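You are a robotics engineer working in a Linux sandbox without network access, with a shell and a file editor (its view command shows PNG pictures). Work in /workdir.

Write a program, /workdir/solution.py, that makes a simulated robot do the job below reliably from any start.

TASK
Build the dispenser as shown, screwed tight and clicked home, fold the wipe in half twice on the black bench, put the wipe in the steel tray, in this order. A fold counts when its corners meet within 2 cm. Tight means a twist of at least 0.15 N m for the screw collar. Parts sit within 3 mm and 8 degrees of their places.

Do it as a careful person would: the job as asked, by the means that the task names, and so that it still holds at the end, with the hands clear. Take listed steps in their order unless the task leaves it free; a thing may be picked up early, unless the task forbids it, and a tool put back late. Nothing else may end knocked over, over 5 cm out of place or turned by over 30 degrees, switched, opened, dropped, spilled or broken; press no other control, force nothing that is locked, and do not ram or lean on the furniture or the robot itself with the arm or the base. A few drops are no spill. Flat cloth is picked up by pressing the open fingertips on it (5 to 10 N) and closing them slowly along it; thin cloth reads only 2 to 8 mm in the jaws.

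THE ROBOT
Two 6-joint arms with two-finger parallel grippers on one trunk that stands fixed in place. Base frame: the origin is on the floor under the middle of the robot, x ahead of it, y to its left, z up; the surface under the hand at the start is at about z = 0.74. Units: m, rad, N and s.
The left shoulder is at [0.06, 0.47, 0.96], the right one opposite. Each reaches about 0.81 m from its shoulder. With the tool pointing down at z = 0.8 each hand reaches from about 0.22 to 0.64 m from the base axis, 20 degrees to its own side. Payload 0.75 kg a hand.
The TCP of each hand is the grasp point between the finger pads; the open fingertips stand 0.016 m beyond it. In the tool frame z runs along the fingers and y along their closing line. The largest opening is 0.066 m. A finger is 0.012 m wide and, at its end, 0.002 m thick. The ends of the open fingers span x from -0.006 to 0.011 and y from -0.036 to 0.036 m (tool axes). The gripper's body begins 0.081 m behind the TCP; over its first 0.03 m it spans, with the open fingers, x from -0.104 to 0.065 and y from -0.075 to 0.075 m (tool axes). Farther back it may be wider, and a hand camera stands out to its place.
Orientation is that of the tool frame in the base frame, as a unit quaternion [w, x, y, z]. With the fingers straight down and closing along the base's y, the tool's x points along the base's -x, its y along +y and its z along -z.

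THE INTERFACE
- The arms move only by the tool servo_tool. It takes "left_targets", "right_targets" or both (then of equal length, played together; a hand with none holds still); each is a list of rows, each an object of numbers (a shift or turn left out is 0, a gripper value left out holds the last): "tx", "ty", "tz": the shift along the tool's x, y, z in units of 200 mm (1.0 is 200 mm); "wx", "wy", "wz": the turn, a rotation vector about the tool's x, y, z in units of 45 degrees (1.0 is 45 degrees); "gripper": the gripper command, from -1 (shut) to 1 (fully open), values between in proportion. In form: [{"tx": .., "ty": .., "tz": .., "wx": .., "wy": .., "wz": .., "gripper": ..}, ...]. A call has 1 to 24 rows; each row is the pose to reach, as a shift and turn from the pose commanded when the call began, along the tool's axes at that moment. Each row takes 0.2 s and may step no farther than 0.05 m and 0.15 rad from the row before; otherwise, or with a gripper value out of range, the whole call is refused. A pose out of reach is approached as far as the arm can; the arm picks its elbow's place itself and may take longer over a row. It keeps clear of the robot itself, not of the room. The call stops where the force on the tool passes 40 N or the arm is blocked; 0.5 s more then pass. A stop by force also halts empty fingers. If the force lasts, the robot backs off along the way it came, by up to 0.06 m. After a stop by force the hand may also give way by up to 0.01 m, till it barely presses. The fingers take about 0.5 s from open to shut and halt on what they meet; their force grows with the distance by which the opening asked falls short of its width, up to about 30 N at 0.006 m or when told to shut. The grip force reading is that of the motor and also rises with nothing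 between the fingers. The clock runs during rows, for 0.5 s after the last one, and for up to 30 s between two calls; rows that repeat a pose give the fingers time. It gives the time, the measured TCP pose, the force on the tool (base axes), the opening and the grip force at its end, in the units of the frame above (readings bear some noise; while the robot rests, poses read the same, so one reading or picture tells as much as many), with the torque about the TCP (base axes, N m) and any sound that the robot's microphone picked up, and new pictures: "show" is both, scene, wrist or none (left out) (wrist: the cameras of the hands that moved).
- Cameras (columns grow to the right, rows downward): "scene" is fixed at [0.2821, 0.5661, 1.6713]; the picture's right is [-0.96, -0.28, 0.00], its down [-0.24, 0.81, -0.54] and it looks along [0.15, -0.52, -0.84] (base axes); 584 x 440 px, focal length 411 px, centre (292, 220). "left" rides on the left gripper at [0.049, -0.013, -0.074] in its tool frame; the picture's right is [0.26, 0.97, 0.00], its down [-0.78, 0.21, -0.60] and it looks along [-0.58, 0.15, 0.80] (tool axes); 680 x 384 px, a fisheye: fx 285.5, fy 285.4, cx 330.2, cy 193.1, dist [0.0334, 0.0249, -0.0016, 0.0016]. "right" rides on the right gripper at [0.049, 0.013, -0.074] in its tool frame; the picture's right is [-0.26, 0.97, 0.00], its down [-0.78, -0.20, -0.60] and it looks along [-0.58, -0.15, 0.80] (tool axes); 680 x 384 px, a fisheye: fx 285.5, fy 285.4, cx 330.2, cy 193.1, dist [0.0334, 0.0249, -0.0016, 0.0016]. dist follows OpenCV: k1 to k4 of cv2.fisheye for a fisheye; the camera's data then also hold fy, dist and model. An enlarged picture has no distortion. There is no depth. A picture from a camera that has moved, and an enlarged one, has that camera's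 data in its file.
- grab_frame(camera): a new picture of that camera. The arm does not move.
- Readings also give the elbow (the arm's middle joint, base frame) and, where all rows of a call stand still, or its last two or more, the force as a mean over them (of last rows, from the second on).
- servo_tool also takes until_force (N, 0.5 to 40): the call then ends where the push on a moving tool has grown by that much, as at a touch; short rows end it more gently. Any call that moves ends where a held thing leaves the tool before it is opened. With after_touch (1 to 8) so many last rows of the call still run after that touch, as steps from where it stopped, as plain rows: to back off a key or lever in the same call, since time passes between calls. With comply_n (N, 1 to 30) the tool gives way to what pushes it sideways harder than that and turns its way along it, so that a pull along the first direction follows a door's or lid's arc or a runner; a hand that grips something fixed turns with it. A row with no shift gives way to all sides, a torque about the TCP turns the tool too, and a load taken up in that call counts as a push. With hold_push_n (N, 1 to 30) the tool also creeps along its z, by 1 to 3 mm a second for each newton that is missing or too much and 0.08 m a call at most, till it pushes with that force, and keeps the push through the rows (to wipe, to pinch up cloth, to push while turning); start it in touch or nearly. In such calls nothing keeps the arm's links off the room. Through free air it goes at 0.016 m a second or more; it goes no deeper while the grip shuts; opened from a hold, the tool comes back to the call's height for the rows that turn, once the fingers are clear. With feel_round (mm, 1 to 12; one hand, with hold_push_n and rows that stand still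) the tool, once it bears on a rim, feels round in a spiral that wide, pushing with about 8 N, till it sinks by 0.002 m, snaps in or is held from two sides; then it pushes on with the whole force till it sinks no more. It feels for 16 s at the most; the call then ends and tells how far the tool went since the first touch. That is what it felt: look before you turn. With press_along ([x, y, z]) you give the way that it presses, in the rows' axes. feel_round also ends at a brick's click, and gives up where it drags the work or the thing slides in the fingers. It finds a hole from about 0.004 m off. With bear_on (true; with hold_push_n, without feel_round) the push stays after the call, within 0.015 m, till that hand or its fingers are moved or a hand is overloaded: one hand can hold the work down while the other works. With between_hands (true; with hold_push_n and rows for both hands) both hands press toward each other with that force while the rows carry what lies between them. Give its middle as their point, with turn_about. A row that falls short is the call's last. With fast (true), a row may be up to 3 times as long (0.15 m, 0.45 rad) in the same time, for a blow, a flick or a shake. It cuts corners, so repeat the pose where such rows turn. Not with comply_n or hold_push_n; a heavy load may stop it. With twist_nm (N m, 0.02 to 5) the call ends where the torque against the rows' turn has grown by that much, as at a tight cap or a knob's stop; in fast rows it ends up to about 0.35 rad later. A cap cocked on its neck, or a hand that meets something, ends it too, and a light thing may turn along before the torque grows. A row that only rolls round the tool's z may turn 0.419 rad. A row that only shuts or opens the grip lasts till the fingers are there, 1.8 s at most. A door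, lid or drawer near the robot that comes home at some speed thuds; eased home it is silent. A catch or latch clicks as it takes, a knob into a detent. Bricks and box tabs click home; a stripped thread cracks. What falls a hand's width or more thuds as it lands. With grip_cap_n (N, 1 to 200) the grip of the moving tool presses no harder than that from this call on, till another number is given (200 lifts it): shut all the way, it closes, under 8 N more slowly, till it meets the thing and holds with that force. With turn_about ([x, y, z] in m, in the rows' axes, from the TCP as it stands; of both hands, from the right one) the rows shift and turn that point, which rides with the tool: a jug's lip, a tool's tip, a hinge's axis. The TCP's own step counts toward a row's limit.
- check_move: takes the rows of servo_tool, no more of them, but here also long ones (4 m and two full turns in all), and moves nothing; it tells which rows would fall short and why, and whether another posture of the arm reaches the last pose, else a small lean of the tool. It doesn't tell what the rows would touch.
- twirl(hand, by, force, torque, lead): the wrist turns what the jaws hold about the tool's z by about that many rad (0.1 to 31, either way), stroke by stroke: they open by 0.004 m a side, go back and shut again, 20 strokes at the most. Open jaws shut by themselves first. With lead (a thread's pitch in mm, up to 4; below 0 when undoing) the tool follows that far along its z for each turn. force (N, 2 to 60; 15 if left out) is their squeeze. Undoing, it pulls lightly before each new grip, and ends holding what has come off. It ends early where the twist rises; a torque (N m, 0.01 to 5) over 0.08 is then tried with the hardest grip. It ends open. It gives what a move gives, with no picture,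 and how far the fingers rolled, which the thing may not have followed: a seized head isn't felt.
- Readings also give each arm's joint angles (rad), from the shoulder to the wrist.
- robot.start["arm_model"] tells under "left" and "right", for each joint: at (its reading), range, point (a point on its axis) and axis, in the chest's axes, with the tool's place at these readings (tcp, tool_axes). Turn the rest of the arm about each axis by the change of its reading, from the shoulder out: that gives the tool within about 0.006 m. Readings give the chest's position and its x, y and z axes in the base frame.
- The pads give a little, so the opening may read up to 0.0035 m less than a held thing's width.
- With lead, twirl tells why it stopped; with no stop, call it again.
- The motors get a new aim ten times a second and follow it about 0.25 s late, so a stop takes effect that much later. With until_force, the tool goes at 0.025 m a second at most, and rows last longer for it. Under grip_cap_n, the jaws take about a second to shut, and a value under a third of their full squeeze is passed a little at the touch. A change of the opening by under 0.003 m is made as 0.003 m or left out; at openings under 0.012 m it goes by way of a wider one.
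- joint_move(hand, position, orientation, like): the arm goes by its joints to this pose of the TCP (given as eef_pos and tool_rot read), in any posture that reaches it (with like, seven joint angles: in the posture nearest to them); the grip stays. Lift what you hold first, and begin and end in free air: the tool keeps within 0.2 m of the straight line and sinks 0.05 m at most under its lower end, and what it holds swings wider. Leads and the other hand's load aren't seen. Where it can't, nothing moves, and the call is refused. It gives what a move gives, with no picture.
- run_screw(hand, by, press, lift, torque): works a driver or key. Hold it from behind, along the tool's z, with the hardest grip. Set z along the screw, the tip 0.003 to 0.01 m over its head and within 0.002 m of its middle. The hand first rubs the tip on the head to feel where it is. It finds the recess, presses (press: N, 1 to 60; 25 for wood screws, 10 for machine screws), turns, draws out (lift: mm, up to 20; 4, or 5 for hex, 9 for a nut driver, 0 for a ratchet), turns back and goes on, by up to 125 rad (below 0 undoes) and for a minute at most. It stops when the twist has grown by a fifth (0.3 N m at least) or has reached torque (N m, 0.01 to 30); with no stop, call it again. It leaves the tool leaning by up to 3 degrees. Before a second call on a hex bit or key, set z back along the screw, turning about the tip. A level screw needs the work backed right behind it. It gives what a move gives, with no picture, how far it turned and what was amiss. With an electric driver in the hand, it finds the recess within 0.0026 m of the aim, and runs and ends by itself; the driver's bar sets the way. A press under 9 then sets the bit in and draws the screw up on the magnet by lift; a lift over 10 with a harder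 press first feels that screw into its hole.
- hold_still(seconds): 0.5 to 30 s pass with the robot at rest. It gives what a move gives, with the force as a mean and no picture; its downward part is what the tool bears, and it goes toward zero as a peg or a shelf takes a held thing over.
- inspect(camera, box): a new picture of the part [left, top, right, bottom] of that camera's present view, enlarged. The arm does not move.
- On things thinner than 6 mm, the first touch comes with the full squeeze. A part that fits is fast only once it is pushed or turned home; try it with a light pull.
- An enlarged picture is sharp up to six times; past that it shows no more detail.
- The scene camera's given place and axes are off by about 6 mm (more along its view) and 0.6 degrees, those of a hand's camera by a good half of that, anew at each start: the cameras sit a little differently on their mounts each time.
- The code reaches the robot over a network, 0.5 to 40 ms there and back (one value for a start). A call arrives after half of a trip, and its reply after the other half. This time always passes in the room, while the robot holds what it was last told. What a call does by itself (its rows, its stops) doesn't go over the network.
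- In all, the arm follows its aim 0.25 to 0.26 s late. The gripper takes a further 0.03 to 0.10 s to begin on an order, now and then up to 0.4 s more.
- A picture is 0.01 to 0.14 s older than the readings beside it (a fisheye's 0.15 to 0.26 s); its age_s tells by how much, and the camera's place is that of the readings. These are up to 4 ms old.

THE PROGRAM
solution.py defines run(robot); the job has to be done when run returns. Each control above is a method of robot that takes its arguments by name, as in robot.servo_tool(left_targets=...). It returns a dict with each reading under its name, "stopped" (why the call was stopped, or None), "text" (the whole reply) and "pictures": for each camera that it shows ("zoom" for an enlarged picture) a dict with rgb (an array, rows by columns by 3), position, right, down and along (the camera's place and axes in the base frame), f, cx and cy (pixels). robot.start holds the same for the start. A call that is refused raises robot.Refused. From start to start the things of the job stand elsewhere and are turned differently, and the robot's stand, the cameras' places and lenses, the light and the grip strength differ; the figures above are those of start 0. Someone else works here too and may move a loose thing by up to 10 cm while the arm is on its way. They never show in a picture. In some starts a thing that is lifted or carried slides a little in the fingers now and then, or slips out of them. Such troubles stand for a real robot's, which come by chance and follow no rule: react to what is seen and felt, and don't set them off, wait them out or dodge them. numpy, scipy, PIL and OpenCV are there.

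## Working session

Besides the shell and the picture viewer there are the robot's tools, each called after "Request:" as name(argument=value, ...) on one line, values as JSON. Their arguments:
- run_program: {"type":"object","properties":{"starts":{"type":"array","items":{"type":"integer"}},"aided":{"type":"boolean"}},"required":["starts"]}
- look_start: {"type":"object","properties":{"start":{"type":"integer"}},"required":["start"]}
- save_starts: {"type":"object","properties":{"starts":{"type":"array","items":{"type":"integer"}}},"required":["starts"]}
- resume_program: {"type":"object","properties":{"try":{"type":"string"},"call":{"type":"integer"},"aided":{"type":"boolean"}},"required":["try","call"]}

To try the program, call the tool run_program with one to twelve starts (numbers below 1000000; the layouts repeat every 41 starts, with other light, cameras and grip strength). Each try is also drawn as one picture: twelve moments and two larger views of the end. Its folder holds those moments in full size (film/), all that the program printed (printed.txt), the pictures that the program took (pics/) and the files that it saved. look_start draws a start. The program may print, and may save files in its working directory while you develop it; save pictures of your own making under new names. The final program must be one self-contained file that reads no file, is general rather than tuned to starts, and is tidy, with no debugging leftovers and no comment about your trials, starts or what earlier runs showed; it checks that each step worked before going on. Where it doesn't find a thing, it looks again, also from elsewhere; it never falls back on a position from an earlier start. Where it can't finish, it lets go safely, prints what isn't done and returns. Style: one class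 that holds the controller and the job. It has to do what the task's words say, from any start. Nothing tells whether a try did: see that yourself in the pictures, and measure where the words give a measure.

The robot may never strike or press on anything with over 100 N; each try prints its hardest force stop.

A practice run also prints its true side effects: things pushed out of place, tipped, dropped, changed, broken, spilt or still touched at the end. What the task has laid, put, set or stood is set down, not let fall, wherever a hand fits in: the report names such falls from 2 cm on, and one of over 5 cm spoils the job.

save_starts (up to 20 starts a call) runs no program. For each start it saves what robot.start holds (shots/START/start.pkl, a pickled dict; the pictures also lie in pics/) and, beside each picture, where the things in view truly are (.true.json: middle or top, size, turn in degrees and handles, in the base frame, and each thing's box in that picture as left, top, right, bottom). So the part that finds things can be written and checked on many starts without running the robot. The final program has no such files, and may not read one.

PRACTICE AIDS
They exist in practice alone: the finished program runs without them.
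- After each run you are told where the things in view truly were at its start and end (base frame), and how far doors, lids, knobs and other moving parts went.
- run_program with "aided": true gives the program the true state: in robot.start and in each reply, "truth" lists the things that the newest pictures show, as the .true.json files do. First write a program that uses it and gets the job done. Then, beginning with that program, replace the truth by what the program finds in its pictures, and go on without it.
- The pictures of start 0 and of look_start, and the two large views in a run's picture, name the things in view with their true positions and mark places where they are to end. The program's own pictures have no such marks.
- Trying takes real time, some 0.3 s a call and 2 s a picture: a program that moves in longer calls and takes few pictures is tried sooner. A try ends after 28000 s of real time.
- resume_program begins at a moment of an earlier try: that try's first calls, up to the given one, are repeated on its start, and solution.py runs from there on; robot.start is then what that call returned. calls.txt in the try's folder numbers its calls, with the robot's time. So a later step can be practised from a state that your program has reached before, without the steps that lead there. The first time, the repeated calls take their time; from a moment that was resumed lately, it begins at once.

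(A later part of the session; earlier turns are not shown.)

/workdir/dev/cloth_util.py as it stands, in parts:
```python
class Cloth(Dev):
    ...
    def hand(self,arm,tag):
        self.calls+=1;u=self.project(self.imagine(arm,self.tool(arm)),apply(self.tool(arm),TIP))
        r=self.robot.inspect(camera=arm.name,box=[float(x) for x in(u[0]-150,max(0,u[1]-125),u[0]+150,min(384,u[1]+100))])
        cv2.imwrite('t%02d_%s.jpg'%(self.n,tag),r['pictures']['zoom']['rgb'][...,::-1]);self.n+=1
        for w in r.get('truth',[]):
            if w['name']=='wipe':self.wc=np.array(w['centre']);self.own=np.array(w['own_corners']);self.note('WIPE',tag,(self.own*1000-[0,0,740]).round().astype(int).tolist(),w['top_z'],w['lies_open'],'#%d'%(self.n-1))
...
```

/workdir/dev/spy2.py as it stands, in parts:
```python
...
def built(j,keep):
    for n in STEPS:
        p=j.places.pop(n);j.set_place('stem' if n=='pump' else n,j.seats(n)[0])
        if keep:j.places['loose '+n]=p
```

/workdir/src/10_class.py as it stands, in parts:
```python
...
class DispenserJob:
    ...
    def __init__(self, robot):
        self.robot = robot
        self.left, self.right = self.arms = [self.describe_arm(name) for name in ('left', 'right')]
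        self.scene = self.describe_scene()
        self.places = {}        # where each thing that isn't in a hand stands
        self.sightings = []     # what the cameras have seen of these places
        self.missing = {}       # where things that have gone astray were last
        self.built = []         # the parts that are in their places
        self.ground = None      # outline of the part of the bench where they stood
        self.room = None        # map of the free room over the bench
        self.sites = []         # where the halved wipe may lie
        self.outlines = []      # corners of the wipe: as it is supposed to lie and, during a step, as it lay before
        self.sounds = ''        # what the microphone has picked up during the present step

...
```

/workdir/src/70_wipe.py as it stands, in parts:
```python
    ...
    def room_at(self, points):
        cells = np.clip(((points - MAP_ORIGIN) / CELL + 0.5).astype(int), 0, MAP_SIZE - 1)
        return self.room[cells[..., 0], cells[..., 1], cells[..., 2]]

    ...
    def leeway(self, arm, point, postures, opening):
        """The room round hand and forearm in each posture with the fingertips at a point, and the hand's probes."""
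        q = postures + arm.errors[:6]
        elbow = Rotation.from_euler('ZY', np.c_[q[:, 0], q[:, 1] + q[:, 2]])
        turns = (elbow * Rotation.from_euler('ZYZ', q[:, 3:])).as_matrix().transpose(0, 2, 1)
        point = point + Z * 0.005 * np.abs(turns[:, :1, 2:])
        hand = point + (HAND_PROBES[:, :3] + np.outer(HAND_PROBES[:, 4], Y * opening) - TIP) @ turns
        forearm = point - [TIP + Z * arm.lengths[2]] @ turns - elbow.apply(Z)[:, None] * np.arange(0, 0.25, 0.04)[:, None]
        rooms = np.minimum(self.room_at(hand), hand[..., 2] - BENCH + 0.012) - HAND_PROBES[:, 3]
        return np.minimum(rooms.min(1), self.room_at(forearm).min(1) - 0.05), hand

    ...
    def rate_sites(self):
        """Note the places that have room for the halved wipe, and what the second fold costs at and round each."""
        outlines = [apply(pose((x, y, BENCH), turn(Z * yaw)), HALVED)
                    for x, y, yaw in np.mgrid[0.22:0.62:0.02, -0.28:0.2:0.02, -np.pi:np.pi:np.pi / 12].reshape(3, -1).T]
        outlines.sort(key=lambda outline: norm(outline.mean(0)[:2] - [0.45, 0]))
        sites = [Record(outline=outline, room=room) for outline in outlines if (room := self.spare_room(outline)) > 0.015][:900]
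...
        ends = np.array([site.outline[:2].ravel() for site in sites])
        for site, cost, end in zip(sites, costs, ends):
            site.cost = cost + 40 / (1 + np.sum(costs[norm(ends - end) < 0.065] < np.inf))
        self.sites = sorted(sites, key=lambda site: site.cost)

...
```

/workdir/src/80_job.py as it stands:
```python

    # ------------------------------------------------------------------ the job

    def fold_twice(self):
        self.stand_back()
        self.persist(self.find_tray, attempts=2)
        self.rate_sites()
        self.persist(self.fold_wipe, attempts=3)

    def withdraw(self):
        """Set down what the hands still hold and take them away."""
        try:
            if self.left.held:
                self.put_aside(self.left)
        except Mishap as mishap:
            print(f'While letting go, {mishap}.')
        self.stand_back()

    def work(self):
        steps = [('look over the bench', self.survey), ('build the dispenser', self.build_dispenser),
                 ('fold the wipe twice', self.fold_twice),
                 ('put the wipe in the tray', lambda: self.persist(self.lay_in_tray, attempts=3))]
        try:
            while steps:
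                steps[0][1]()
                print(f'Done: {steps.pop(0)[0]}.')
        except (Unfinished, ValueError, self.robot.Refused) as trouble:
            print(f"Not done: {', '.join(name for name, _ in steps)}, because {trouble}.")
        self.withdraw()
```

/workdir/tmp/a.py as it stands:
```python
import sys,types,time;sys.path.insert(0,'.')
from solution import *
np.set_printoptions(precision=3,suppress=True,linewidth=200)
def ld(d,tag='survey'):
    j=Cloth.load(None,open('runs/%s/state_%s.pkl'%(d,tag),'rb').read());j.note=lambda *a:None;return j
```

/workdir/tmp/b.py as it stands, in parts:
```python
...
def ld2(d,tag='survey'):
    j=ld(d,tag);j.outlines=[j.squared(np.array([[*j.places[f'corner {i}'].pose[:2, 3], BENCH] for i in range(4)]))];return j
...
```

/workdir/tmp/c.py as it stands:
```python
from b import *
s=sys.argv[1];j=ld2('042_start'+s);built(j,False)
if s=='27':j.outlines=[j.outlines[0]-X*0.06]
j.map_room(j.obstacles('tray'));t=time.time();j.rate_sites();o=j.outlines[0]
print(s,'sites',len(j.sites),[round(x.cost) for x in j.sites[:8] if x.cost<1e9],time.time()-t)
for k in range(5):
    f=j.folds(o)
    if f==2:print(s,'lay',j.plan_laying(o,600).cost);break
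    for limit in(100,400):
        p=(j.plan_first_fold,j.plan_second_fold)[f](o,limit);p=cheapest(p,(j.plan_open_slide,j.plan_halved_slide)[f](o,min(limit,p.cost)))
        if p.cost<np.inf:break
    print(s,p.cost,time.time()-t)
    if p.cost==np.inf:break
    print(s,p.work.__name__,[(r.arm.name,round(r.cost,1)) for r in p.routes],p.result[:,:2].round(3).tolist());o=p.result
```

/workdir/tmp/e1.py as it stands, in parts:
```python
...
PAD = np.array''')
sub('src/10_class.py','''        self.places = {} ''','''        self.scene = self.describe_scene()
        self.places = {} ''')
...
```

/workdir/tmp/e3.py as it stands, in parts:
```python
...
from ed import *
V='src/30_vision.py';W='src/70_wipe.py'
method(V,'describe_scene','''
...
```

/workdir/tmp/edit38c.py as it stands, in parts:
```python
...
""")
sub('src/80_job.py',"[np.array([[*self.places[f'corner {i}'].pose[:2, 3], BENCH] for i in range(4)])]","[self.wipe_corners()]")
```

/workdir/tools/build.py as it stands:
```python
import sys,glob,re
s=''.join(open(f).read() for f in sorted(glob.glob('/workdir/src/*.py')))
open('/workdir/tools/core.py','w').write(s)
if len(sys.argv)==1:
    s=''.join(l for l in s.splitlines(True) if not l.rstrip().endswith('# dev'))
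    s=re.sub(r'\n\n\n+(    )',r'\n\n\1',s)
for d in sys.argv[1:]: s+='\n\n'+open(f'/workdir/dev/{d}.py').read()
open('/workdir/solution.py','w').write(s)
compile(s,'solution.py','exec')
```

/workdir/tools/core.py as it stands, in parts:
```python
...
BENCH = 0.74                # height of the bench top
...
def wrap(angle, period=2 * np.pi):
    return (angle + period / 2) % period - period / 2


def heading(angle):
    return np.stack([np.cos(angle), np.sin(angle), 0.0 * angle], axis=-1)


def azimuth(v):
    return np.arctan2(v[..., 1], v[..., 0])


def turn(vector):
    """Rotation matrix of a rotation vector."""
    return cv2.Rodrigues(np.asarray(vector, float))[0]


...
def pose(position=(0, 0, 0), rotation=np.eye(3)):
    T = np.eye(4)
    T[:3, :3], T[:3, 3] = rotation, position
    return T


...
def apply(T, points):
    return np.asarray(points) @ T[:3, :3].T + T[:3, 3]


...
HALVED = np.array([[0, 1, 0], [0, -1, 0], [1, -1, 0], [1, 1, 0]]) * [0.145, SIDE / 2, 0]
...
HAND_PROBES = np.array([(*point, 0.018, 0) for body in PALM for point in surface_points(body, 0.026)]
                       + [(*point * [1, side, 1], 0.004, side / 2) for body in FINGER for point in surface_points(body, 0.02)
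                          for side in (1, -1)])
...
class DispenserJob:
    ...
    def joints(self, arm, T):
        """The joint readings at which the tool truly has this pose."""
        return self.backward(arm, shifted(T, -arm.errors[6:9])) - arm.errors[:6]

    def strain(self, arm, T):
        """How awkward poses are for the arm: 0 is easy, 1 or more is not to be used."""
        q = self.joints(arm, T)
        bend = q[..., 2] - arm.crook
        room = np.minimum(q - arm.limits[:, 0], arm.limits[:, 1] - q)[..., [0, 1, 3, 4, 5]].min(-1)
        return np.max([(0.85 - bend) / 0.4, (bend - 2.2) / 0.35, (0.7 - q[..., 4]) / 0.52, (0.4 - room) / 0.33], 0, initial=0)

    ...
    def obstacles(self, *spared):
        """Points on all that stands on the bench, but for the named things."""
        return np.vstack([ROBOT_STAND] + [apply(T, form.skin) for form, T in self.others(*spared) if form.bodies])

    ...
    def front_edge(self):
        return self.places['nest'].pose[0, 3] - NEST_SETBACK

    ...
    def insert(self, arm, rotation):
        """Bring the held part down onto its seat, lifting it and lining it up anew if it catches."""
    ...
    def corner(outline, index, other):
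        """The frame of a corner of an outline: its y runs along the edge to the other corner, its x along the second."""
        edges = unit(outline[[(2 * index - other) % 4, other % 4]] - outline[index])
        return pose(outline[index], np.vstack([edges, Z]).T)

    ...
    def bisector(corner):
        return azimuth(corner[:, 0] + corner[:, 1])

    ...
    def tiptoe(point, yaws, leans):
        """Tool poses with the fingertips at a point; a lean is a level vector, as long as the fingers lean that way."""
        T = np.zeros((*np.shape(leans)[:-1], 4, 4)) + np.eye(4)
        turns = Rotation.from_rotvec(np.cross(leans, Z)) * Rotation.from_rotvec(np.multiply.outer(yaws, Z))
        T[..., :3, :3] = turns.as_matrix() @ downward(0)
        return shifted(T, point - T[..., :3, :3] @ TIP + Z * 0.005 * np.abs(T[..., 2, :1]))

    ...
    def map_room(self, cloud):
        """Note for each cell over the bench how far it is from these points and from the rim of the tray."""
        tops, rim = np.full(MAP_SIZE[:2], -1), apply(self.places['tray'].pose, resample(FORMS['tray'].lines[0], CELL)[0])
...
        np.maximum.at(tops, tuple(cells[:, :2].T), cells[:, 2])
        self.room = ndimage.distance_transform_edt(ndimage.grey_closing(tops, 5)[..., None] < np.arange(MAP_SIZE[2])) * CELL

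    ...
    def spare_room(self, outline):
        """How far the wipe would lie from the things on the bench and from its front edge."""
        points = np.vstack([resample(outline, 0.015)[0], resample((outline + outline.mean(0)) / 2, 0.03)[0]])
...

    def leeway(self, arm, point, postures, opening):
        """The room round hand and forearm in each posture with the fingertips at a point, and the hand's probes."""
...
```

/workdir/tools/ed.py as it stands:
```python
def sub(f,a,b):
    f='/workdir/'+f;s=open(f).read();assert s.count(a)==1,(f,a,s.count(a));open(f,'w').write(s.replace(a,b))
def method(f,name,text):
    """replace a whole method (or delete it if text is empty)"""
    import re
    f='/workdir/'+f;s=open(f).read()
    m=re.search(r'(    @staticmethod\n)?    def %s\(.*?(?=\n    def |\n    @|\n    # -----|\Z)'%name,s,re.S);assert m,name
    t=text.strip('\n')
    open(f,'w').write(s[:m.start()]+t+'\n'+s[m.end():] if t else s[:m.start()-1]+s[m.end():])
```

```bash
cd /workdir && cat > tmp/f.py <<'EOF'
from b import *
j=ld2('042_start23');built(j,False);j.map_room(j.obstacles('tray'));t=time.time()
print(j.places['leaflet'].pose,j.front_edge())
for x,y,yaw in((0.42,-0.02,-80),(0.40,-0.0,-60),(0.44,-0.04,-90),(0.45,-0.06,-100)):
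    o=apply(pose((x, y, BENCH), turn(Z * np.radians(yaw))), HALVED);print('site',x,y,yaw,'room',j.spare_room(o))
    for arm,i,k in((j.left,1,2),(j.right,2,1)):
        C=j.corner(o,i,k);inw=j.bisector(C);way=azimuth(C[:3,3]-arm.shoulder)
        for yw in way+wrap(inw-way+np.array([0,np.pi])):
            tl=np.arange(0,1.01,0.1);leans=heading(inw+0*tl)*tl[:,None];p=apply(C,(0.015,0.015,0))
            T=j.tiptoe(p,yw+0*tl,leans);q=j.joints(arm,T);room,hand=j.leeway(arm,p,q,0.066)
            print(arm.name[0],C[:2,3],'yaw %4.0f'%np.degrees(yw),*['%3.0f/%3.0f/%.1f'%(1000*r,1000*g,s) for r,g,s in zip(room,0.053-((hand-p)@C[:3,1]).max(1),j.strain(arm,T))])
EOF
python tmp/f.py
```

```text
[[-0.992 -0.127  0.     0.708]
 [ 0.127 -0.992  0.    -0.035]
 [ 0.     0.     1.     0.74 ]
 [ 0.     0.     0.     1.   ]] 0.20645327583156978
site 0.42 -0.02 -80 room 0.01
l [ 0.271 -0.046] yaw  -35   8/-52/0.8   8/-42/0.5   3/-32/0.3  -8/-21/0.2 -13/ -9/0.1 -18/  3/0.3 -13/ 15/0.5 -18/ 22/0.5 -18/ 27/0.4 -18/ 30/0.3 -20/ 32/0.1
l [ 0.271 -0.046] yaw -215   0/-15/0.7  -3/ -8/0.4  -8/ -2/0.3 -13/  5/0.1 -18/ 11/0.2 -18/ 18/0.4 -18/ 24/0.5 -18/ 27/0.5 -18/ 27/0.4 -28/ 27/0.3 -44/ 28/0.1
r [ 0.296 -0.189] yaw   55   8/-52/0.0   8/-43/0.3   8/-34/0.6   8/-25/0.8   7/-15/1.1   0/ -4/1.1  -8/  7/0.9 -13/ 19/1.2 -18/ 27/1.3 -18/ 30/1.4 -18/ 32/1.5
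r [ 0.296 -0.189] yaw -125   8/-15/1.2   9/ -8/1.2   4/ -2/1.0  -3/  5/0.9 -13/ 11/1.2 -13/ 18/1.1 -18/ 24/0.7 -18/ 27/0.9 -18/ 27/1.0 -28/ 27/1.0 -44/ 28/1.0
site 0.4 -0.0 -60 room 0.01
l [ 0.269 -0.076] yaw  -15   8/-52/1.3   8/-42/0.9  -2/-32/0.7  -8/-21/0.6 -18/ -9/0.5 -18/  3/0.4 -18/ 15/0.4 -18/ 22/0.4 -18/ 27/0.5 -18/ 30/0.5 -18/ 32/0.6
l [ 0.269 -0.076] yaw -195  -2/-15/1.1 -11/ -8/0.8 -18/ -2/0.7 -18/  5/0.5 -18/ 11/0.5 -18/ 18/0.4 -18/ 24/0.4 -18/ 27/0.4 -18/ 27/0.5 -28/ 27/0.5 -44/ 28/0.6
r [ 0.341 -0.201] yaw   75   8/-52/0.0   8/-43/0.1   8/-34/0.4   8/-25/0.6   8/-15/0.7   8/ -4/0.7   8/  7/0.6   8/ 19/0.4   8/ 27/0.4   2/ 30/0.7  -9/ 32/1.0
r [ 0.341 -0.201] yaw -105   8/-15/0.0   9/ -8/0.2  10/ -2/0.4  11/  5/0.6  12/ 11/0.7  13/ 18/0.7  12/ 24/0.6   3/ 27/0.3 -13/ 27/0.1 -28/ 27/0.0 -44/ 28/0.0
site 0.44 -0.04 -90 room 0.01
l [ 0.288 -0.04 ] yaw  -45   8/-52/0.8   8/-42/0.5   8/-32/0.3   8/-21/0.1   7/ -9/0.3   0/  3/0.5 -11/ 15/0.7 -18/ 22/0.8 -13/ 27/0.7 -18/ 30/0.5 -18/ 32/0.3
l [ 0.288 -0.04 ] yaw -225   8/-15/0.7  -6/ -8/0.4 -13/ -2/0.2 -13/  5/0.1 -18/ 11/0.3 -13/ 18/0.6 -18/ 24/0.8 -18/ 27/0.8 -18/ 27/0.7 -28/ 27/0.5 -44/ 28/0.3
r [ 0.288 -0.185] yaw   45   8/-52/0.0   8/-43/0.3   8/-34/0.6   8/-25/0.9   3/-15/1.1  -4/ -4/1.1 -13/  7/1.1 -13/ 19/1.3 -18/ 27/1.4 -13/ 30/1.5 -18/ 32/1.4
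r [ 0.288 -0.185] yaw  225   8/-15/1.1   3/ -8/1.1  -7/ -2/1.0 -13/  5/0.9 -18/ 11/1.2 -18/ 18/1.0 -18/ 24/0.7 -18/ 27/0.8 -18/ 27/0.9 -28/ 27/0.9 -44/ 28/0.9
site 0.45 -0.06 -100 room 0.01
l [ 0.301 -0.034] yaw  -55   8/-52/0.8   8/-42/0.5   8/-32/0.3   8/-21/0.1   8/ -9/0.4   8/  3/0.7   3/ 15/1.0  -3/ 22/1.1  -8/ 27/1.0 -13/ 30/0.7 -18/ 32/0.7
l [ 0.301 -0.034] yaw -235   8/-15/1.0   9/ -8/1.0   7/ -2/0.9   2/  5/0.8  -3/ 11/0.6  -8/ 18/0.8 -13/ 24/1.0 -13/ 27/1.1 -18/ 27/0.9 -28/ 27/0.7 -44/ 28/0.4
r [ 0.276 -0.176] yaw   35   8/-52/0.0   8/-43/0.3   7/-34/0.5  -3/-25/0.8  -8/-15/1.0 -13/ -4/0.9 -18/  7/0.7 -13/ 19/0.8 -18/ 27/1.1 -18/ 30/1.4 -20/ 32/1.4
r [ 0.276 -0.176] yaw  215   8/-15/0.5  -2/ -8/0.3 -11/ -2/0.6 -18/  5/0.8 -18/ 11/1.0 -18/ 18/0.9 -18/ 24/0.7 -18/ 27/0.3 -18/ 27/0.3 -28/ 27/0.3 -44/ 28/0.4
```

```bash
cd /workdir && cat > tmp/e.py <<'EOF'
import sys;sys.path.insert(0,'tools')
from ed import *
W='src/70_wipe.py'
sub(W,"        rooms = np.minimum(self.room_at(hand), hand[..., 2] - BENCH + 0.012) - HAND_PROBES[:, 3]\n",
"        rooms = np.minimum(self.room_at(hand) - self.caution * HAND_PROBES[:, 3], hand[..., 2] - BENCH + 0.012 - HAND_PROBES[:, 3])\n")
sub(W,'''        sites = [Record(outline=outline, room=room) for outline in outlines if (room := self.spare_room(outline)) > 0.015][:900]
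''','''        sites = [Record(outline=outline, room=self.spare_room(outline)) for outline in outlines]
        sites = [site for site in sites if site.room > 0.015 * self.caution][:900]
''')
sub('src/10_class.py',"        self.sites = [] ","        self.caution = 1        # share of the usual room that is kept round the hands and the wipe\n        self.sites = [] ")
sub('src/80_job.py',"        self.rate_sites()\n",'''        for self.caution in (1, 0.6, 0.3):
            self.rate_sites()
            if sum(site.cost < np.inf for site in self.sites) > 2:
                break
''')
EOF
python tmp/e.py; python tools/build.py util cloth_util spy2 full1; sed -i 's/t=time.time();j.rate_sites();o=j.outlines\[0\]/t=time.time();j.caution=float(sys.argv[2]);j.rate_sites();o=j.outlines[0]/' tmp/c.py; export OMP_NUM_THREADS=1 OPENBLAS_NUM_THREADS=1; (timeout 170 python tmp/c.py 23 0.6 >tmp/d0.txt & timeout 170 python tmp/c.py 23 0.3; wait); cat tmp/d0.txt;  (timeout 25 python -u tmp/c.py 22 1 & timeout 25 python -u tmp/c.py 29 1; wait)
```

```text
23 sites 900 [] 13.538234949111938
23 inf 14.36772632598877
23 sites 729 [] 11.31830644607544
23 inf 11.860221862792969
22 sites 782 [30, 31, 31, 31, 32, 32, 32, 33] 13.789974927902222
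```

```bash
cd /workdir && ls src && wc -l src/* && grep -n "caution" -r src
```

```text
00_head.py
05_shapes.py
06_parts.py
10_class.py
20_arm.py
30_vision.py
40_survey.py
50_plan.py
60_build.py
70_wipe.py
80_job.py
90_run.py
   110 src/00_head.py
    72 src/05_shapes.py
   119 src/06_parts.py
    39 src/10_class.py
   227 src/20_arm.py
   255 src/30_vision.py
   207 src/40_survey.py
   108 src/50_plan.py
   504 src/60_build.py
   641 src/70_wipe.py
    32 src/80_job.py
     4 src/90_run.py
  2318 total
src/80_job.py:7:        for self.caution in (1, 0.6, 0.3):
src/70_wipe.py:172:        rooms = np.minimum(self.room_at(hand) - self.caution * HAND_PROBES[:, 3], hand[..., 2] - BENCH + 0.012 - HAND_PROBES[:, 3])
src/70_wipe.py:297:        sites = [site for site in sites if site.room > 0.015 * self.caution][:900]
src/10_class.py:30:        self.caution = 1        # share of the usual room that is kept round the hands and the wipe
```

```bash
cd /workdir && cat src/70_wipe.py | sed -n 1,340p
```

```text
    # ------------------------------------------------------------------ seeing the wipe

    @staticmethod
    def paleness(view, colours):
        """How much brighter and bluer than the bench in a view these colours are: about 1 for the wipe."""
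        pixels = view.rgb[::4, ::4].reshape(-1, 3)
        share = pixels[:, 1] / np.percentile(pixels[:, 1], 98)
        ratios = np.log((colours + 5) / (np.median(pixels[np.abs(share - 0.48) < 0.17], axis=0) + 5))
        red, green, blue = np.moveaxis(ratios, -1, 0)
        return np.maximum(green, 0.1 * green) + 1.4 * np.maximum(green + blue - 2 * red, 0)

    def cloth(self, views, centre, reach, cell):
        """Points of the largest pale patch on the bench within reach of a centre, and points seen to be bare."""
        counts = np.full(2, 4 * int(reach / cell / 2))
        origin = centre[:2] - (counts - 1) * cell / 2
        points = np.dstack([origin + np.moveaxis(np.indices(counts), 0, 2) * cell, np.full(counts, BENCH)])
        votes = 0
        for view in views:
            image, weight = self.chart(view, origin, cell, counts, BENCH + 0.003)
            votes += weight * np.sign(self.paleness(view, cv2.GaussianBlur(image, (0, 0), 0.8)) - 0.5)
        free = (self.room_at(points) > CELL) & (np.abs(apply(inverse(self.places['tray'].pose), points)).max(2) > 0.112)
        patches, _ = ndimage.label(ndimage.binary_opening((votes > 0) & free, iterations=round(cell / 0.001)))
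        return points[patches == np.bincount(patches.ravel(), minlength=2)[1:].argmax() + 1], points[votes < 0]

    def overlook(self, centre, aside=0.0):
        """Three pictures from the right hand, high over a spot or a little to one side of it."""
        arm = self.right
        way = azimuth(centre - arm.shoulder) + aside
        spot = arm.shoulder + heading(way) * np.clip(norm((centre - arm.shoulder)[:2]) - 0.12, 0.3, 0.45)
        return self.tour(arm, [(*spot[:2], 0.97, way + yaw, lean, way) for yaw, lean in ((0.6, 0), (0, -0.35), (-0.6, 0))])

    def find_tray(self, *spared):
        """See where the tray stands now, and map the room that all but the named things leave over the bench."""
        last = self.places.pop('tray', None)
        views = self.overlook(last.pose[:3, 3]) if last else []
        if not (last and self.locate('tray', views, (last.pose[:3, 3], 0.13))
                or self.locate('tray', views + self.tour(self.right, STATIONS['right']), TRAY_AREA)):
            raise Mishap('the tray is nowhere to be seen')
        self.map_room(self.obstacles('tray', *spared))

    def find_wipe(self):
        """Look down on the wipe; gives its corners, in the order of the supposed outline whose sides it has."""
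        centre, views = self.outlines[0].mean(0), []
        for aside in (0, 0.25, -0.25):
            views += self.overlook(centre, aside)
            points, bare = self.cloth(views, centre, 0.32, 0.002)
            self.show_cloth('wipe', views, centre, 0.32, 0.002, points)  # dev
            for outline in self.outlines if len(points) > 2000 else ():
                centre, corner = points.mean(0), self.corner(outline, 0, 1)
                first = self.bisector(corner) + np.pi
                first += wrap(np.radians(cv2.minAreaRect(points[:, :2].astype(np.float32))[2] + 45) - first, np.pi / 2)
                ways = first - np.sign(np.linalg.det(corner)) * np.arange(4) * np.pi / 2
                seen = np.array([self.apex(points, heading(way)) for way in ways])
                beside = np.vstack([seen + 0.012 * heading(ways + side) for side in (-np.pi / 2, np.pi / 2)])
                whole = cKDTree(bare).query(beside)[0].max() < 0.005
                self.note('OUTLINE', *seen[:, :2], self.sides(seen), self.sides(outline), whole)  # dev
                if np.abs(self.sides(seen) - self.sides(outline)).max() < 0.035 and (whole or aside < 0):
                    self.outlines = [seen]
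                    return seen
        raise Unfinished("the wipe doesn't lie flat and square")

    @staticmethod
    def sides(outline):
        return norm(outline - np.roll(outline, -1, axis=0))

    def folds(self, outline):
        return round(4 - self.sides(outline).sum() / SIDE)

    @staticmethod
    def apex(points, outward):
        """Where the two edges meet that bound the points at a right-angled corner."""
        sides = [heading(azimuth(outward) + way * np.pi / 4) for way in (-1, 1)]
        near = points[points @ outward > (points @ outward).max() - 0.018]
        return Z * BENCH + sum(side * np.percentile(near @ side, 99) for side in sides)

    @staticmethod
    def flat_apex(points, bare, corner):
        """Where the edges of a single layer meet near a corner; None if it is tucked under, which makes it blunt."""
        points, bare = (apply(inverse(corner), each)[:, :2] for each in (points, bare))
        tip = points[points.sum(1).argmin()]
        outer = cKDTree(bare).query([points - 0.001, points - 0.005])[0].max(0) < 0.0008
        rim = points[outer & (norm(points - tip) < 0.055)] - tip
        edges = [edge[edge[:, 0] > edge[:, 1] + 0.003] for edge in (rim, rim[:, ::-1])]
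        if min(map(len, edges)) < 12:
            return None
        slopes, offsets = np.transpose([np.polyfit(*edge.T, 1) for edge in edges[::-1]])
        if slopes.sum() < -0.1 or np.abs(slopes).max() > 0.6:
            return None
        return apply(corner, np.r_[tip + (offsets + slopes * offsets[::-1]) / (1 - slopes.prod()), 0])

    def find_corner(self, view, corner, reach, flat=False):
        """How far from its supposed place a view shows a corner of the wipe, or None if it doesn't."""
        point = corner[:3, 3]
        points, bare = self.cloth([view], point, reach + (0.05 if flat else 0.025), 0.001)
        self.show_cloth('corner', [view], point, reach + (0.05 if flat else 0.025), 0.001, points, corner)  # dev
        if min(len(points), len(bare)) < 300:
            return None
        apex = self.flat_apex(points, bare, corner) if flat else self.apex(points, -heading(self.bisector(corner)))
        if apex is None:
            self.note('BLUNT', view.arm.name, '#%d' % (self.n - 1))  # dev
            return None
        self.seen(view.arm, corner, apex - point, np.sum(norm(bare - apex) < 0.015), norm(points - apex).min())  # dev
        plain = np.sum(norm(bare - apex) < 0.015) > (100 if view.arm else 400) and norm(points - apex).min() < 0.02
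        return apex - point if (flat or plain) and norm(apex - point) < reach else None

    def align_scene(self, view):
        """Correct the scene camera's axes by the free corners of the wipe that a hand has seen, once two agree."""
        scene, outline = self.scene, self.outlines[-1]
        for i, point in enumerate(outline[:2 if self.folds(outline) else 4]):
            free = min(norm(self.tool(arm)[:3, 3] - point) for arm in self.arms) > 0.1
            miss = self.find_corner(view, self.corner(outline, i, i + 1), 0.07) if free else None
            if miss is not None:
                scene.hints.append(scene.error + swing(point + miss - view.pose[:3, 3], point - view.pose[:3, 3]))
        agreed = max(([hint for hint in scene.hints if norm(hint - one) < 0.006] for one in scene.hints), key=len, default=[])
        if len(agreed) > 1:
            scene.error, scene.aligned = np.mean(agreed, axis=0), True
        self.note('ALIGN', scene.error, len(agreed), scene.hints)  # dev

    # ------------------------------------------------------------------ planning for the wipe

    @staticmethod
    def corner(outline, index, other):
        """The frame of a corner of an outline: its y runs along the edge to the other corner, its x along the second."""
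        edges = unit(outline[[(2 * index - other) % 4, other % 4]] - outline[index])
        return pose(outline[index], np.vstack([edges, Z]).T)

    @staticmethod
    def bisector(corner):
        return azimuth(corner[:, 0] + corner[:, 1])

    @staticmethod
    def wipe_pose(outline):
        """The frame in the middle of an outline's first side, with x inward; of the halved wipe that is the open side."""
        return pose(outline[:2].mean(0), turn(Z * (azimuth(outline[0] - outline[1]) - np.pi / 2)))

    @staticmethod
    def tiptoe(point, yaws, leans):
        """Tool poses with the fingertips at a point; a lean is a level vector, as long as the fingers lean that way."""
        T = np.zeros((*np.shape(leans)[:-1], 4, 4)) + np.eye(4)
        turns = Rotation.from_rotvec(np.cross(leans, Z)) * Rotation.from_rotvec(np.multiply.outer(yaws, Z))
        T[..., :3, :3] = turns.as_matrix() @ downward(0)
        return shifted(T, point - T[..., :3, :3] @ TIP + Z * 0.005 * np.abs(T[..., 2, :1]))

    def posture(self, stance):
        return self.joints(stance.arm, self.tiptoe(stance.point, stance.yaw, stance.lean))

    def map_room(self, cloud):
        """Note for each cell over the bench how far it is from these points and from the rim of the tray."""
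        tops, rim = np.full(MAP_SIZE[:2], -1), apply(self.places['tray'].pose, resample(FORMS['tray'].lines[0], CELL)[0])
        cells = np.clip(np.round((np.vstack([cloud, rim]) - MAP_ORIGIN) / CELL).astype(int), 0, MAP_SIZE - 1)
        np.maximum.at(tops, tuple(cells[:, :2].T), cells[:, 2])
        self.room = ndimage.distance_transform_edt(ndimage.grey_closing(tops, 5)[..., None] < np.arange(MAP_SIZE[2])) * CELL

    def room_at(self, points):
        cells = np.clip(((points - MAP_ORIGIN) / CELL + 0.5).astype(int), 0, MAP_SIZE - 1)
        return self.room[cells[..., 0], cells[..., 1], cells[..., 2]]

    def spare_room(self, outline):
        """How far the wipe would lie from the things on the bench and from its front edge."""
        points = np.vstack([resample(outline, 0.015)[0], resample((outline + outline.mean(0)) / 2, 0.03)[0]])
        return min(self.room_at(points).min(), outline[:, 0].min() - self.front_edge())

    def leeway(self, arm, point, postures, opening):
        """The room round hand and forearm in each posture with the fingertips at a point, and the hand's probes."""
        q = postures + arm.errors[:6]
        elbow = Rotation.from_euler('ZY', np.c_[q[:, 0], q[:, 1] + q[:, 2]])
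        turns = (elbow * Rotation.from_euler('ZYZ', q[:, 3:])).as_matrix().transpose(0, 2, 1)
        point = point + Z * 0.005 * np.abs(turns[:, :1, 2:])
        hand = point + (HAND_PROBES[:, :3] + np.outer(HAND_PROBES[:, 4], Y * opening) - TIP) @ turns
        forearm = point - [TIP + Z * arm.lengths[2]] @ turns - elbow.apply(Z)[:, None] * np.arange(0, 0.25, 0.04)[:, None]
        rooms = np.minimum(self.room_at(hand) - self.caution * HAND_PROBES[:, 3], hand[..., 2] - BENCH + 0.012 - HAND_PROBES[:, 3])
        return np.minimum(rooms.min(1), self.room_at(forearm).min(1) - 0.05), hand

    def stance(self, arm, corner, gap, spots, yaws, leans, costs, opening=0.02, before=None):
        """The cheapest of these yaws and leans with which the fingertips can stand at spots in a corner's frame.

        The hand keeps within gap of the fingertips on the side of the other hand, and clear of things on its way
        from the stance before. A cost of 100 or more means that it is out of easy reach or short of room.
        """
        yaws = yaws + np.zeros(len(leans))
        for point in apply(corner, spots):
            T = self.tiptoe(point, yaws, leans)
            q, strain = self.joints(arm, T), self.strain(arm, T)
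            costs = costs + strain ** 2 + 100 * (strain > 0.95) * strain + 100 * (np.abs(q[:, 5] - q[:, 0] + yaws) > np.pi)
            q, yaws, leans, costs = (each[costs < costs.min() + 50] for each in (q, yaws, leans, costs))
            room, hand = self.leeway(arm, point, q, opening)
            room = np.minimum(room, gap - ((hand - point) @ corner[:3, 1]).max(1))
            for share in (0.25, 0.5, 0.75) if before else ():
                between = point + share * (before.point - point), q + share * (self.posture(before) - q)
                room = np.minimum(room, self.leeway(arm, *between, opening)[0] + 0.005)
            costs = costs + 0.5 * np.exp(-np.maximum(room, 0) / 0.01) + (room < 0) * (100 - 1e4 * room)
        best = costs.argmin()
        return Record(arm=arm, point=apply(corner, spots[0]), yaw=yaws[best], lean=leans[best], cost=costs[best])

    def pinching(self, route):
        """The stance for pinching the wipe at the start of a route, with a fingertip down on either side of the corner."""
        style, inward = route.style, self.bisector(route.source)
        skews, tilts = np.mgrid[-style.skew:style.skew + 0.01:0.1, -1:1:41j].reshape(2, -1)
        spots, leans = np.outer([style.bite, style.bite + style.give], X + Y), heading(route.yaw + skews) * tilts[:, None]
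        costs = 2.5 * norm(leans - heading(inward) * style.lean) ** 2 + 500 * skews ** 2
        stance = self.stance(route.arm, route.source, style.gap, spots, route.yaw + skews, leans, costs, style.opening)
        return self.displaced(stance, heading(inward - np.pi / 2) * 1.8 * style.bite * (stance.yaw - route.yaw))

    def pressing(self, arm, frame, spots, yaw):
        """The stance for pressing both open fingertips on spots of the wipe."""
        leans = np.outer(np.arange(-20, 21) * 0.05, heading(yaw))
        return self.stance(arm, frame, np.inf, spots, yaw, leans, norm(leans) ** 2, OPENING)

    def passing(self, route, stop, before=None, watch=False):
        """The stance at a stop of a hand's route; with watch, its camera shows the bench round the target."""
        target, pinch, (*spot, swivel, over, care) = route.target, route.pinch, stop
        side, twists = np.sign(np.linalg.det(target)), TWISTS if before else [0]
        wanted = (turn(Z * (route.turn + side * swivel)) @ turn(np.cross(Z, route.source[:3, 0]) * over)
                  @ self.tiptoe(0, pinch.yaw, pinch.lean)[:3, :3])
        rest, rough = downward(0) @ wanted.T @ TILTS, pinch.yaw + route.turn + side * (swivel + 0.62 * over)
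        yaws = rough + np.clip(wrap(azimuth(rest[:, 0] + np.cross(rest[:, 1], Z)) - rough), -0.5, 0.5)
        yaws, leans = np.add.outer(twists, yaws).ravel(), np.tile(LEANS, (len(twists), 1))
        T = self.tiptoe(apply(target, spot), yaws, leans)
        costs = care * np.arccos(np.clip((np.sum(T[:, :3, :3] * wanted, (1, 2)) - 1) / 2, -1, 1)) ** 2
        costs += 3 * np.repeat(twists, len(LEANS)) ** 2
        if watch:
            here, around = self.tool(route.arm), apply(target, lathe((0, 15), (0, 40))[::6])
            around = apply(here, (around - T[:, None, :3, 3]) @ T[:, :3, :3]).reshape(-1, 3)
            costs -= 5 * self.in_sight(self.imagine(route.arm, here), around).reshape(len(T), -1).mean(1)
        stance = self.stance(route.arm, target, route.style.gap, [spot], yaws, leans, costs, before=before)  # dev
        stance.rest = np.degrees(np.abs(turn_vector(self.tiptoe(0, stance.yaw, stance.lean)[:3, :3] @ wanted.T) @ target[:3, 1::-1]))  # dev
        return stance  # dev
        return self.stance(route.arm, target, route.style.gap, [spot], yaws, leans, costs, before=before)

    def plan_route(self, arm, source, target, style, limit):
        """How a hand, either way round, can bring a part of the wipe from source to target at a cost under the limit."""
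        best, way = Record(cost=np.inf), azimuth(source[:3, 3] - arm.shoulder)
        if limit <= 0 or max(norm(T[:2, 3] - arm.shoulder[:2]) for T in (source, target)) > REACH:
            return best
        for yaw in way + wrap(self.bisector(source) - way + np.array([0, np.pi])):
            route = Record(arm=arm, source=source, target=target, style=style, yaw=yaw,
                           turn=wrap(azimuth(target[:, 1]) - azimuth(source[:, 1])))
            route.pinch, ends = self.pinching(route), [stops[-1] for stops, _, _ in style.legs.values()]
            route.cost = route.pinch.cost
            for stop in (ends[-1], *ends[:-1][:2]):
                if route.cost < min(limit, best.cost):
                    route.cost += self.passing(route, stop).cost
            if route.cost < min(limit, best.cost):
                best = route
        return best

    def plan_routes(self, before, after, sources, targets, style, limit):
        """How both hands can bring two corners of one outline to two corners of another."""
        plan = Record(cost=0, routes=[])
        for arm, way in zip(self.arms, (1, -1)):
            plan.routes.append(self.plan_route(arm, self.corner(before, *sources[::way]), self.corner(after, *targets[::way]),
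                                               style, limit - plan.cost))
            plan.cost += plan.routes[-1].cost
        return plan

    def plan_laying(self, outline, limit):
        """How to draw the folded wipe by its closed corner over the rim of the tray and into its middle."""
        best, tray, source = Record(cost=np.inf), self.places['tray'].pose, self.corner(outline, 2, 3)
        for way in np.pi / 2 + wrap(azimuth(tray[:, 0]), np.pi / 2) + np.array([-0.6, 0.6]):
            change = wrap(way - self.bisector(source))
            target = pose(tray[:3, 3] - heading(way) * 0.105 - Y * 0.008, turn(Z * change) @ source[:3, :3])
            tail = apply(source, (0.07, 0.07, 0)) - target[:3, 3]
            cost = 2 * change ** 2 + 30 * np.cross(tail, heading(way))[2] ** 2
            route = self.plan_route(self.right, source, target, TRAY_LAYING, min(limit, best.cost) - cost)
            if route.cost < np.inf:
                best = Record(cost=cost + route.cost, routes=[route])
        return best

    def plan_second_fold(self, outline, limit):
        """How to turn one end of the halved wipe over onto the other; the first route is that on its open side."""
        best, outline = Record(cost=np.inf), apply(self.wipe_pose(outline), HALVED)
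        for end, haul in product(([0, 3], [1, 2]), HAULS):
            sources = sorted(end, key=lambda i: -outline[i, 1])
            targets = [i ^ 1 for i in sources]
            after = outline + unit(outline[sources[0]] - outline[targets[0]]) * haul
            after[sources] += 0.43 * (after[targets] - after[sources])
            room, bound = self.spare_room(after), min(limit, best.cost)
            if room > 0.008:
                plan = self.plan_routes(outline, after, sources, targets, SECOND_FOLD, bound)
                after[sources] = after[targets] + unit(after[sources] - after[targets]) * SIDE / 2
                result = after[sorted(targets) + end[::-1]]
                routes, along = plan.routes[::1 if sources == end else -1], unit(outline[0] - outline[1])
                shoulder = self.arms[sources != end].shoulder
                cost = plan.cost + 0.02 / room + HEAD_ON * (unit((after[end[0] ^ 1] - shoulder) * (X + Y)) @ along) ** 2
                cost += 3 * self.plan_laying(result + Y * 0.025, (bound - cost) / 3).cost
                if cost < bound:
                    best = Record(cost=cost, work=self.fold_again, routes=routes, result=result)
        return best

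    def rate_sites(self):
        """Note the places that have room for the halved wipe, and what the second fold costs at and round each."""
        outlines = [apply(pose((x, y, BENCH), turn(Z * yaw)), HALVED)
                    for x, y, yaw in np.mgrid[0.22:0.62:0.02, -0.28:0.2:0.02, -np.pi:np.pi:np.pi / 12].reshape(3, -1).T]
        outlines.sort(key=lambda outline: norm(outline.mean(0)[:2] - [0.45, 0]))
        sites = [Record(outline=outline, room=self.spare_room(outline)) for outline in outlines]
        sites = [site for site in sites if site.room > 0.015 * self.caution][:900]
        costs = np.array([self.plan_second_fold(site.outline, 80).cost for site in sites])
        ends = np.array([site.outline[:2].ravel() for site in sites])
        for site, cost, end in zip(sites, costs, ends):
            site.cost = cost + 40 / (1 + np.sum(costs[norm(ends - end) < 0.065] < np.inf))
        self.sites = sorted(sites, key=lambda site: site.cost)

    def plan_slide(self, outline, result, cost, limit):
        """How one hand can slide the wipe from one outline to another, where the rest of the work has this cost."""
        best, start = Record(cost=np.inf), self.wipe_pose(outline)
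        form = apply(inverse(start), outline)
        change = offset(start, self.wipe_pose(result), form.mean(0))
        shares = np.linspace(0, 1, int(max(norm(change[:3]) / 0.04, abs(change[5]) / 0.3)) + 2)
        poses = [shifted(turned(start, change[3:] * share, outline.mean(0)), change[:3] * share) for share in shares]
        if cost > limit or any(self.spare_room(apply(T, form)) < 0.004 for T in poses[1:]):
            return best
        ahead = change[:3] @ start[:3, :3]
        spot = form.mean(0) + ahead / (norm(ahead) + 0.1 * abs(change[5]) + 0.001) * (0.3 * np.ptp(form, axis=0) - 0.013)
        for arm, yaw in product(self.arms, np.arange(-4, 5) * np.pi / 2 + azimuth(start[:, 0])):
            total, stances = cost + 2 * np.sin(yaw - azimuth(start[:, 0])) ** 2, []
            for T, share in zip(poses, shares):
                if total < min(limit, best.cost):
                    stances.append(self.pressing(arm, T, [spot], yaw + change[5] * share))
                    total += stances[-1].cost
            if total < min(limit, best.cost):
                best = Record(cost=total, work=self.slide, routes=stances, result=result)
        return best

    def plan_halved_slide(self, outline, limit):
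        """How to slide the halved wipe to a place where it can be folded again."""
        best, start, options = Record(cost=np.inf), self.wipe_pose(outline), []
        for site in takewhile(lambda site: site.cost + SLIDING < limit, self.sites):
            change = offset(start, self.wipe_pose(site.outline), HALVED.mean(0))
            length = 40 * norm(change[:3]) + 12 * abs(change[5])
            if length > 0.8:
                options.append((site.cost + 0.04 / site.room + SLIDING + length, site.outline))
        for cost, result in sorted(options, key=lambda option: option[0])[:12]:
            best = cheapest(best, self.plan_slide(apply(start, HALVED), result, cost, min(limit, best.cost)))
        return best

    def plan_open_slide(self, outline, limit):
        """How to slide the open wipe to a place where it is easier to pick up."""
        best = Record(cost=np.inf)
        for length, way in product((0.05, 0.1), np.arange(8) * np.pi / 4):
```

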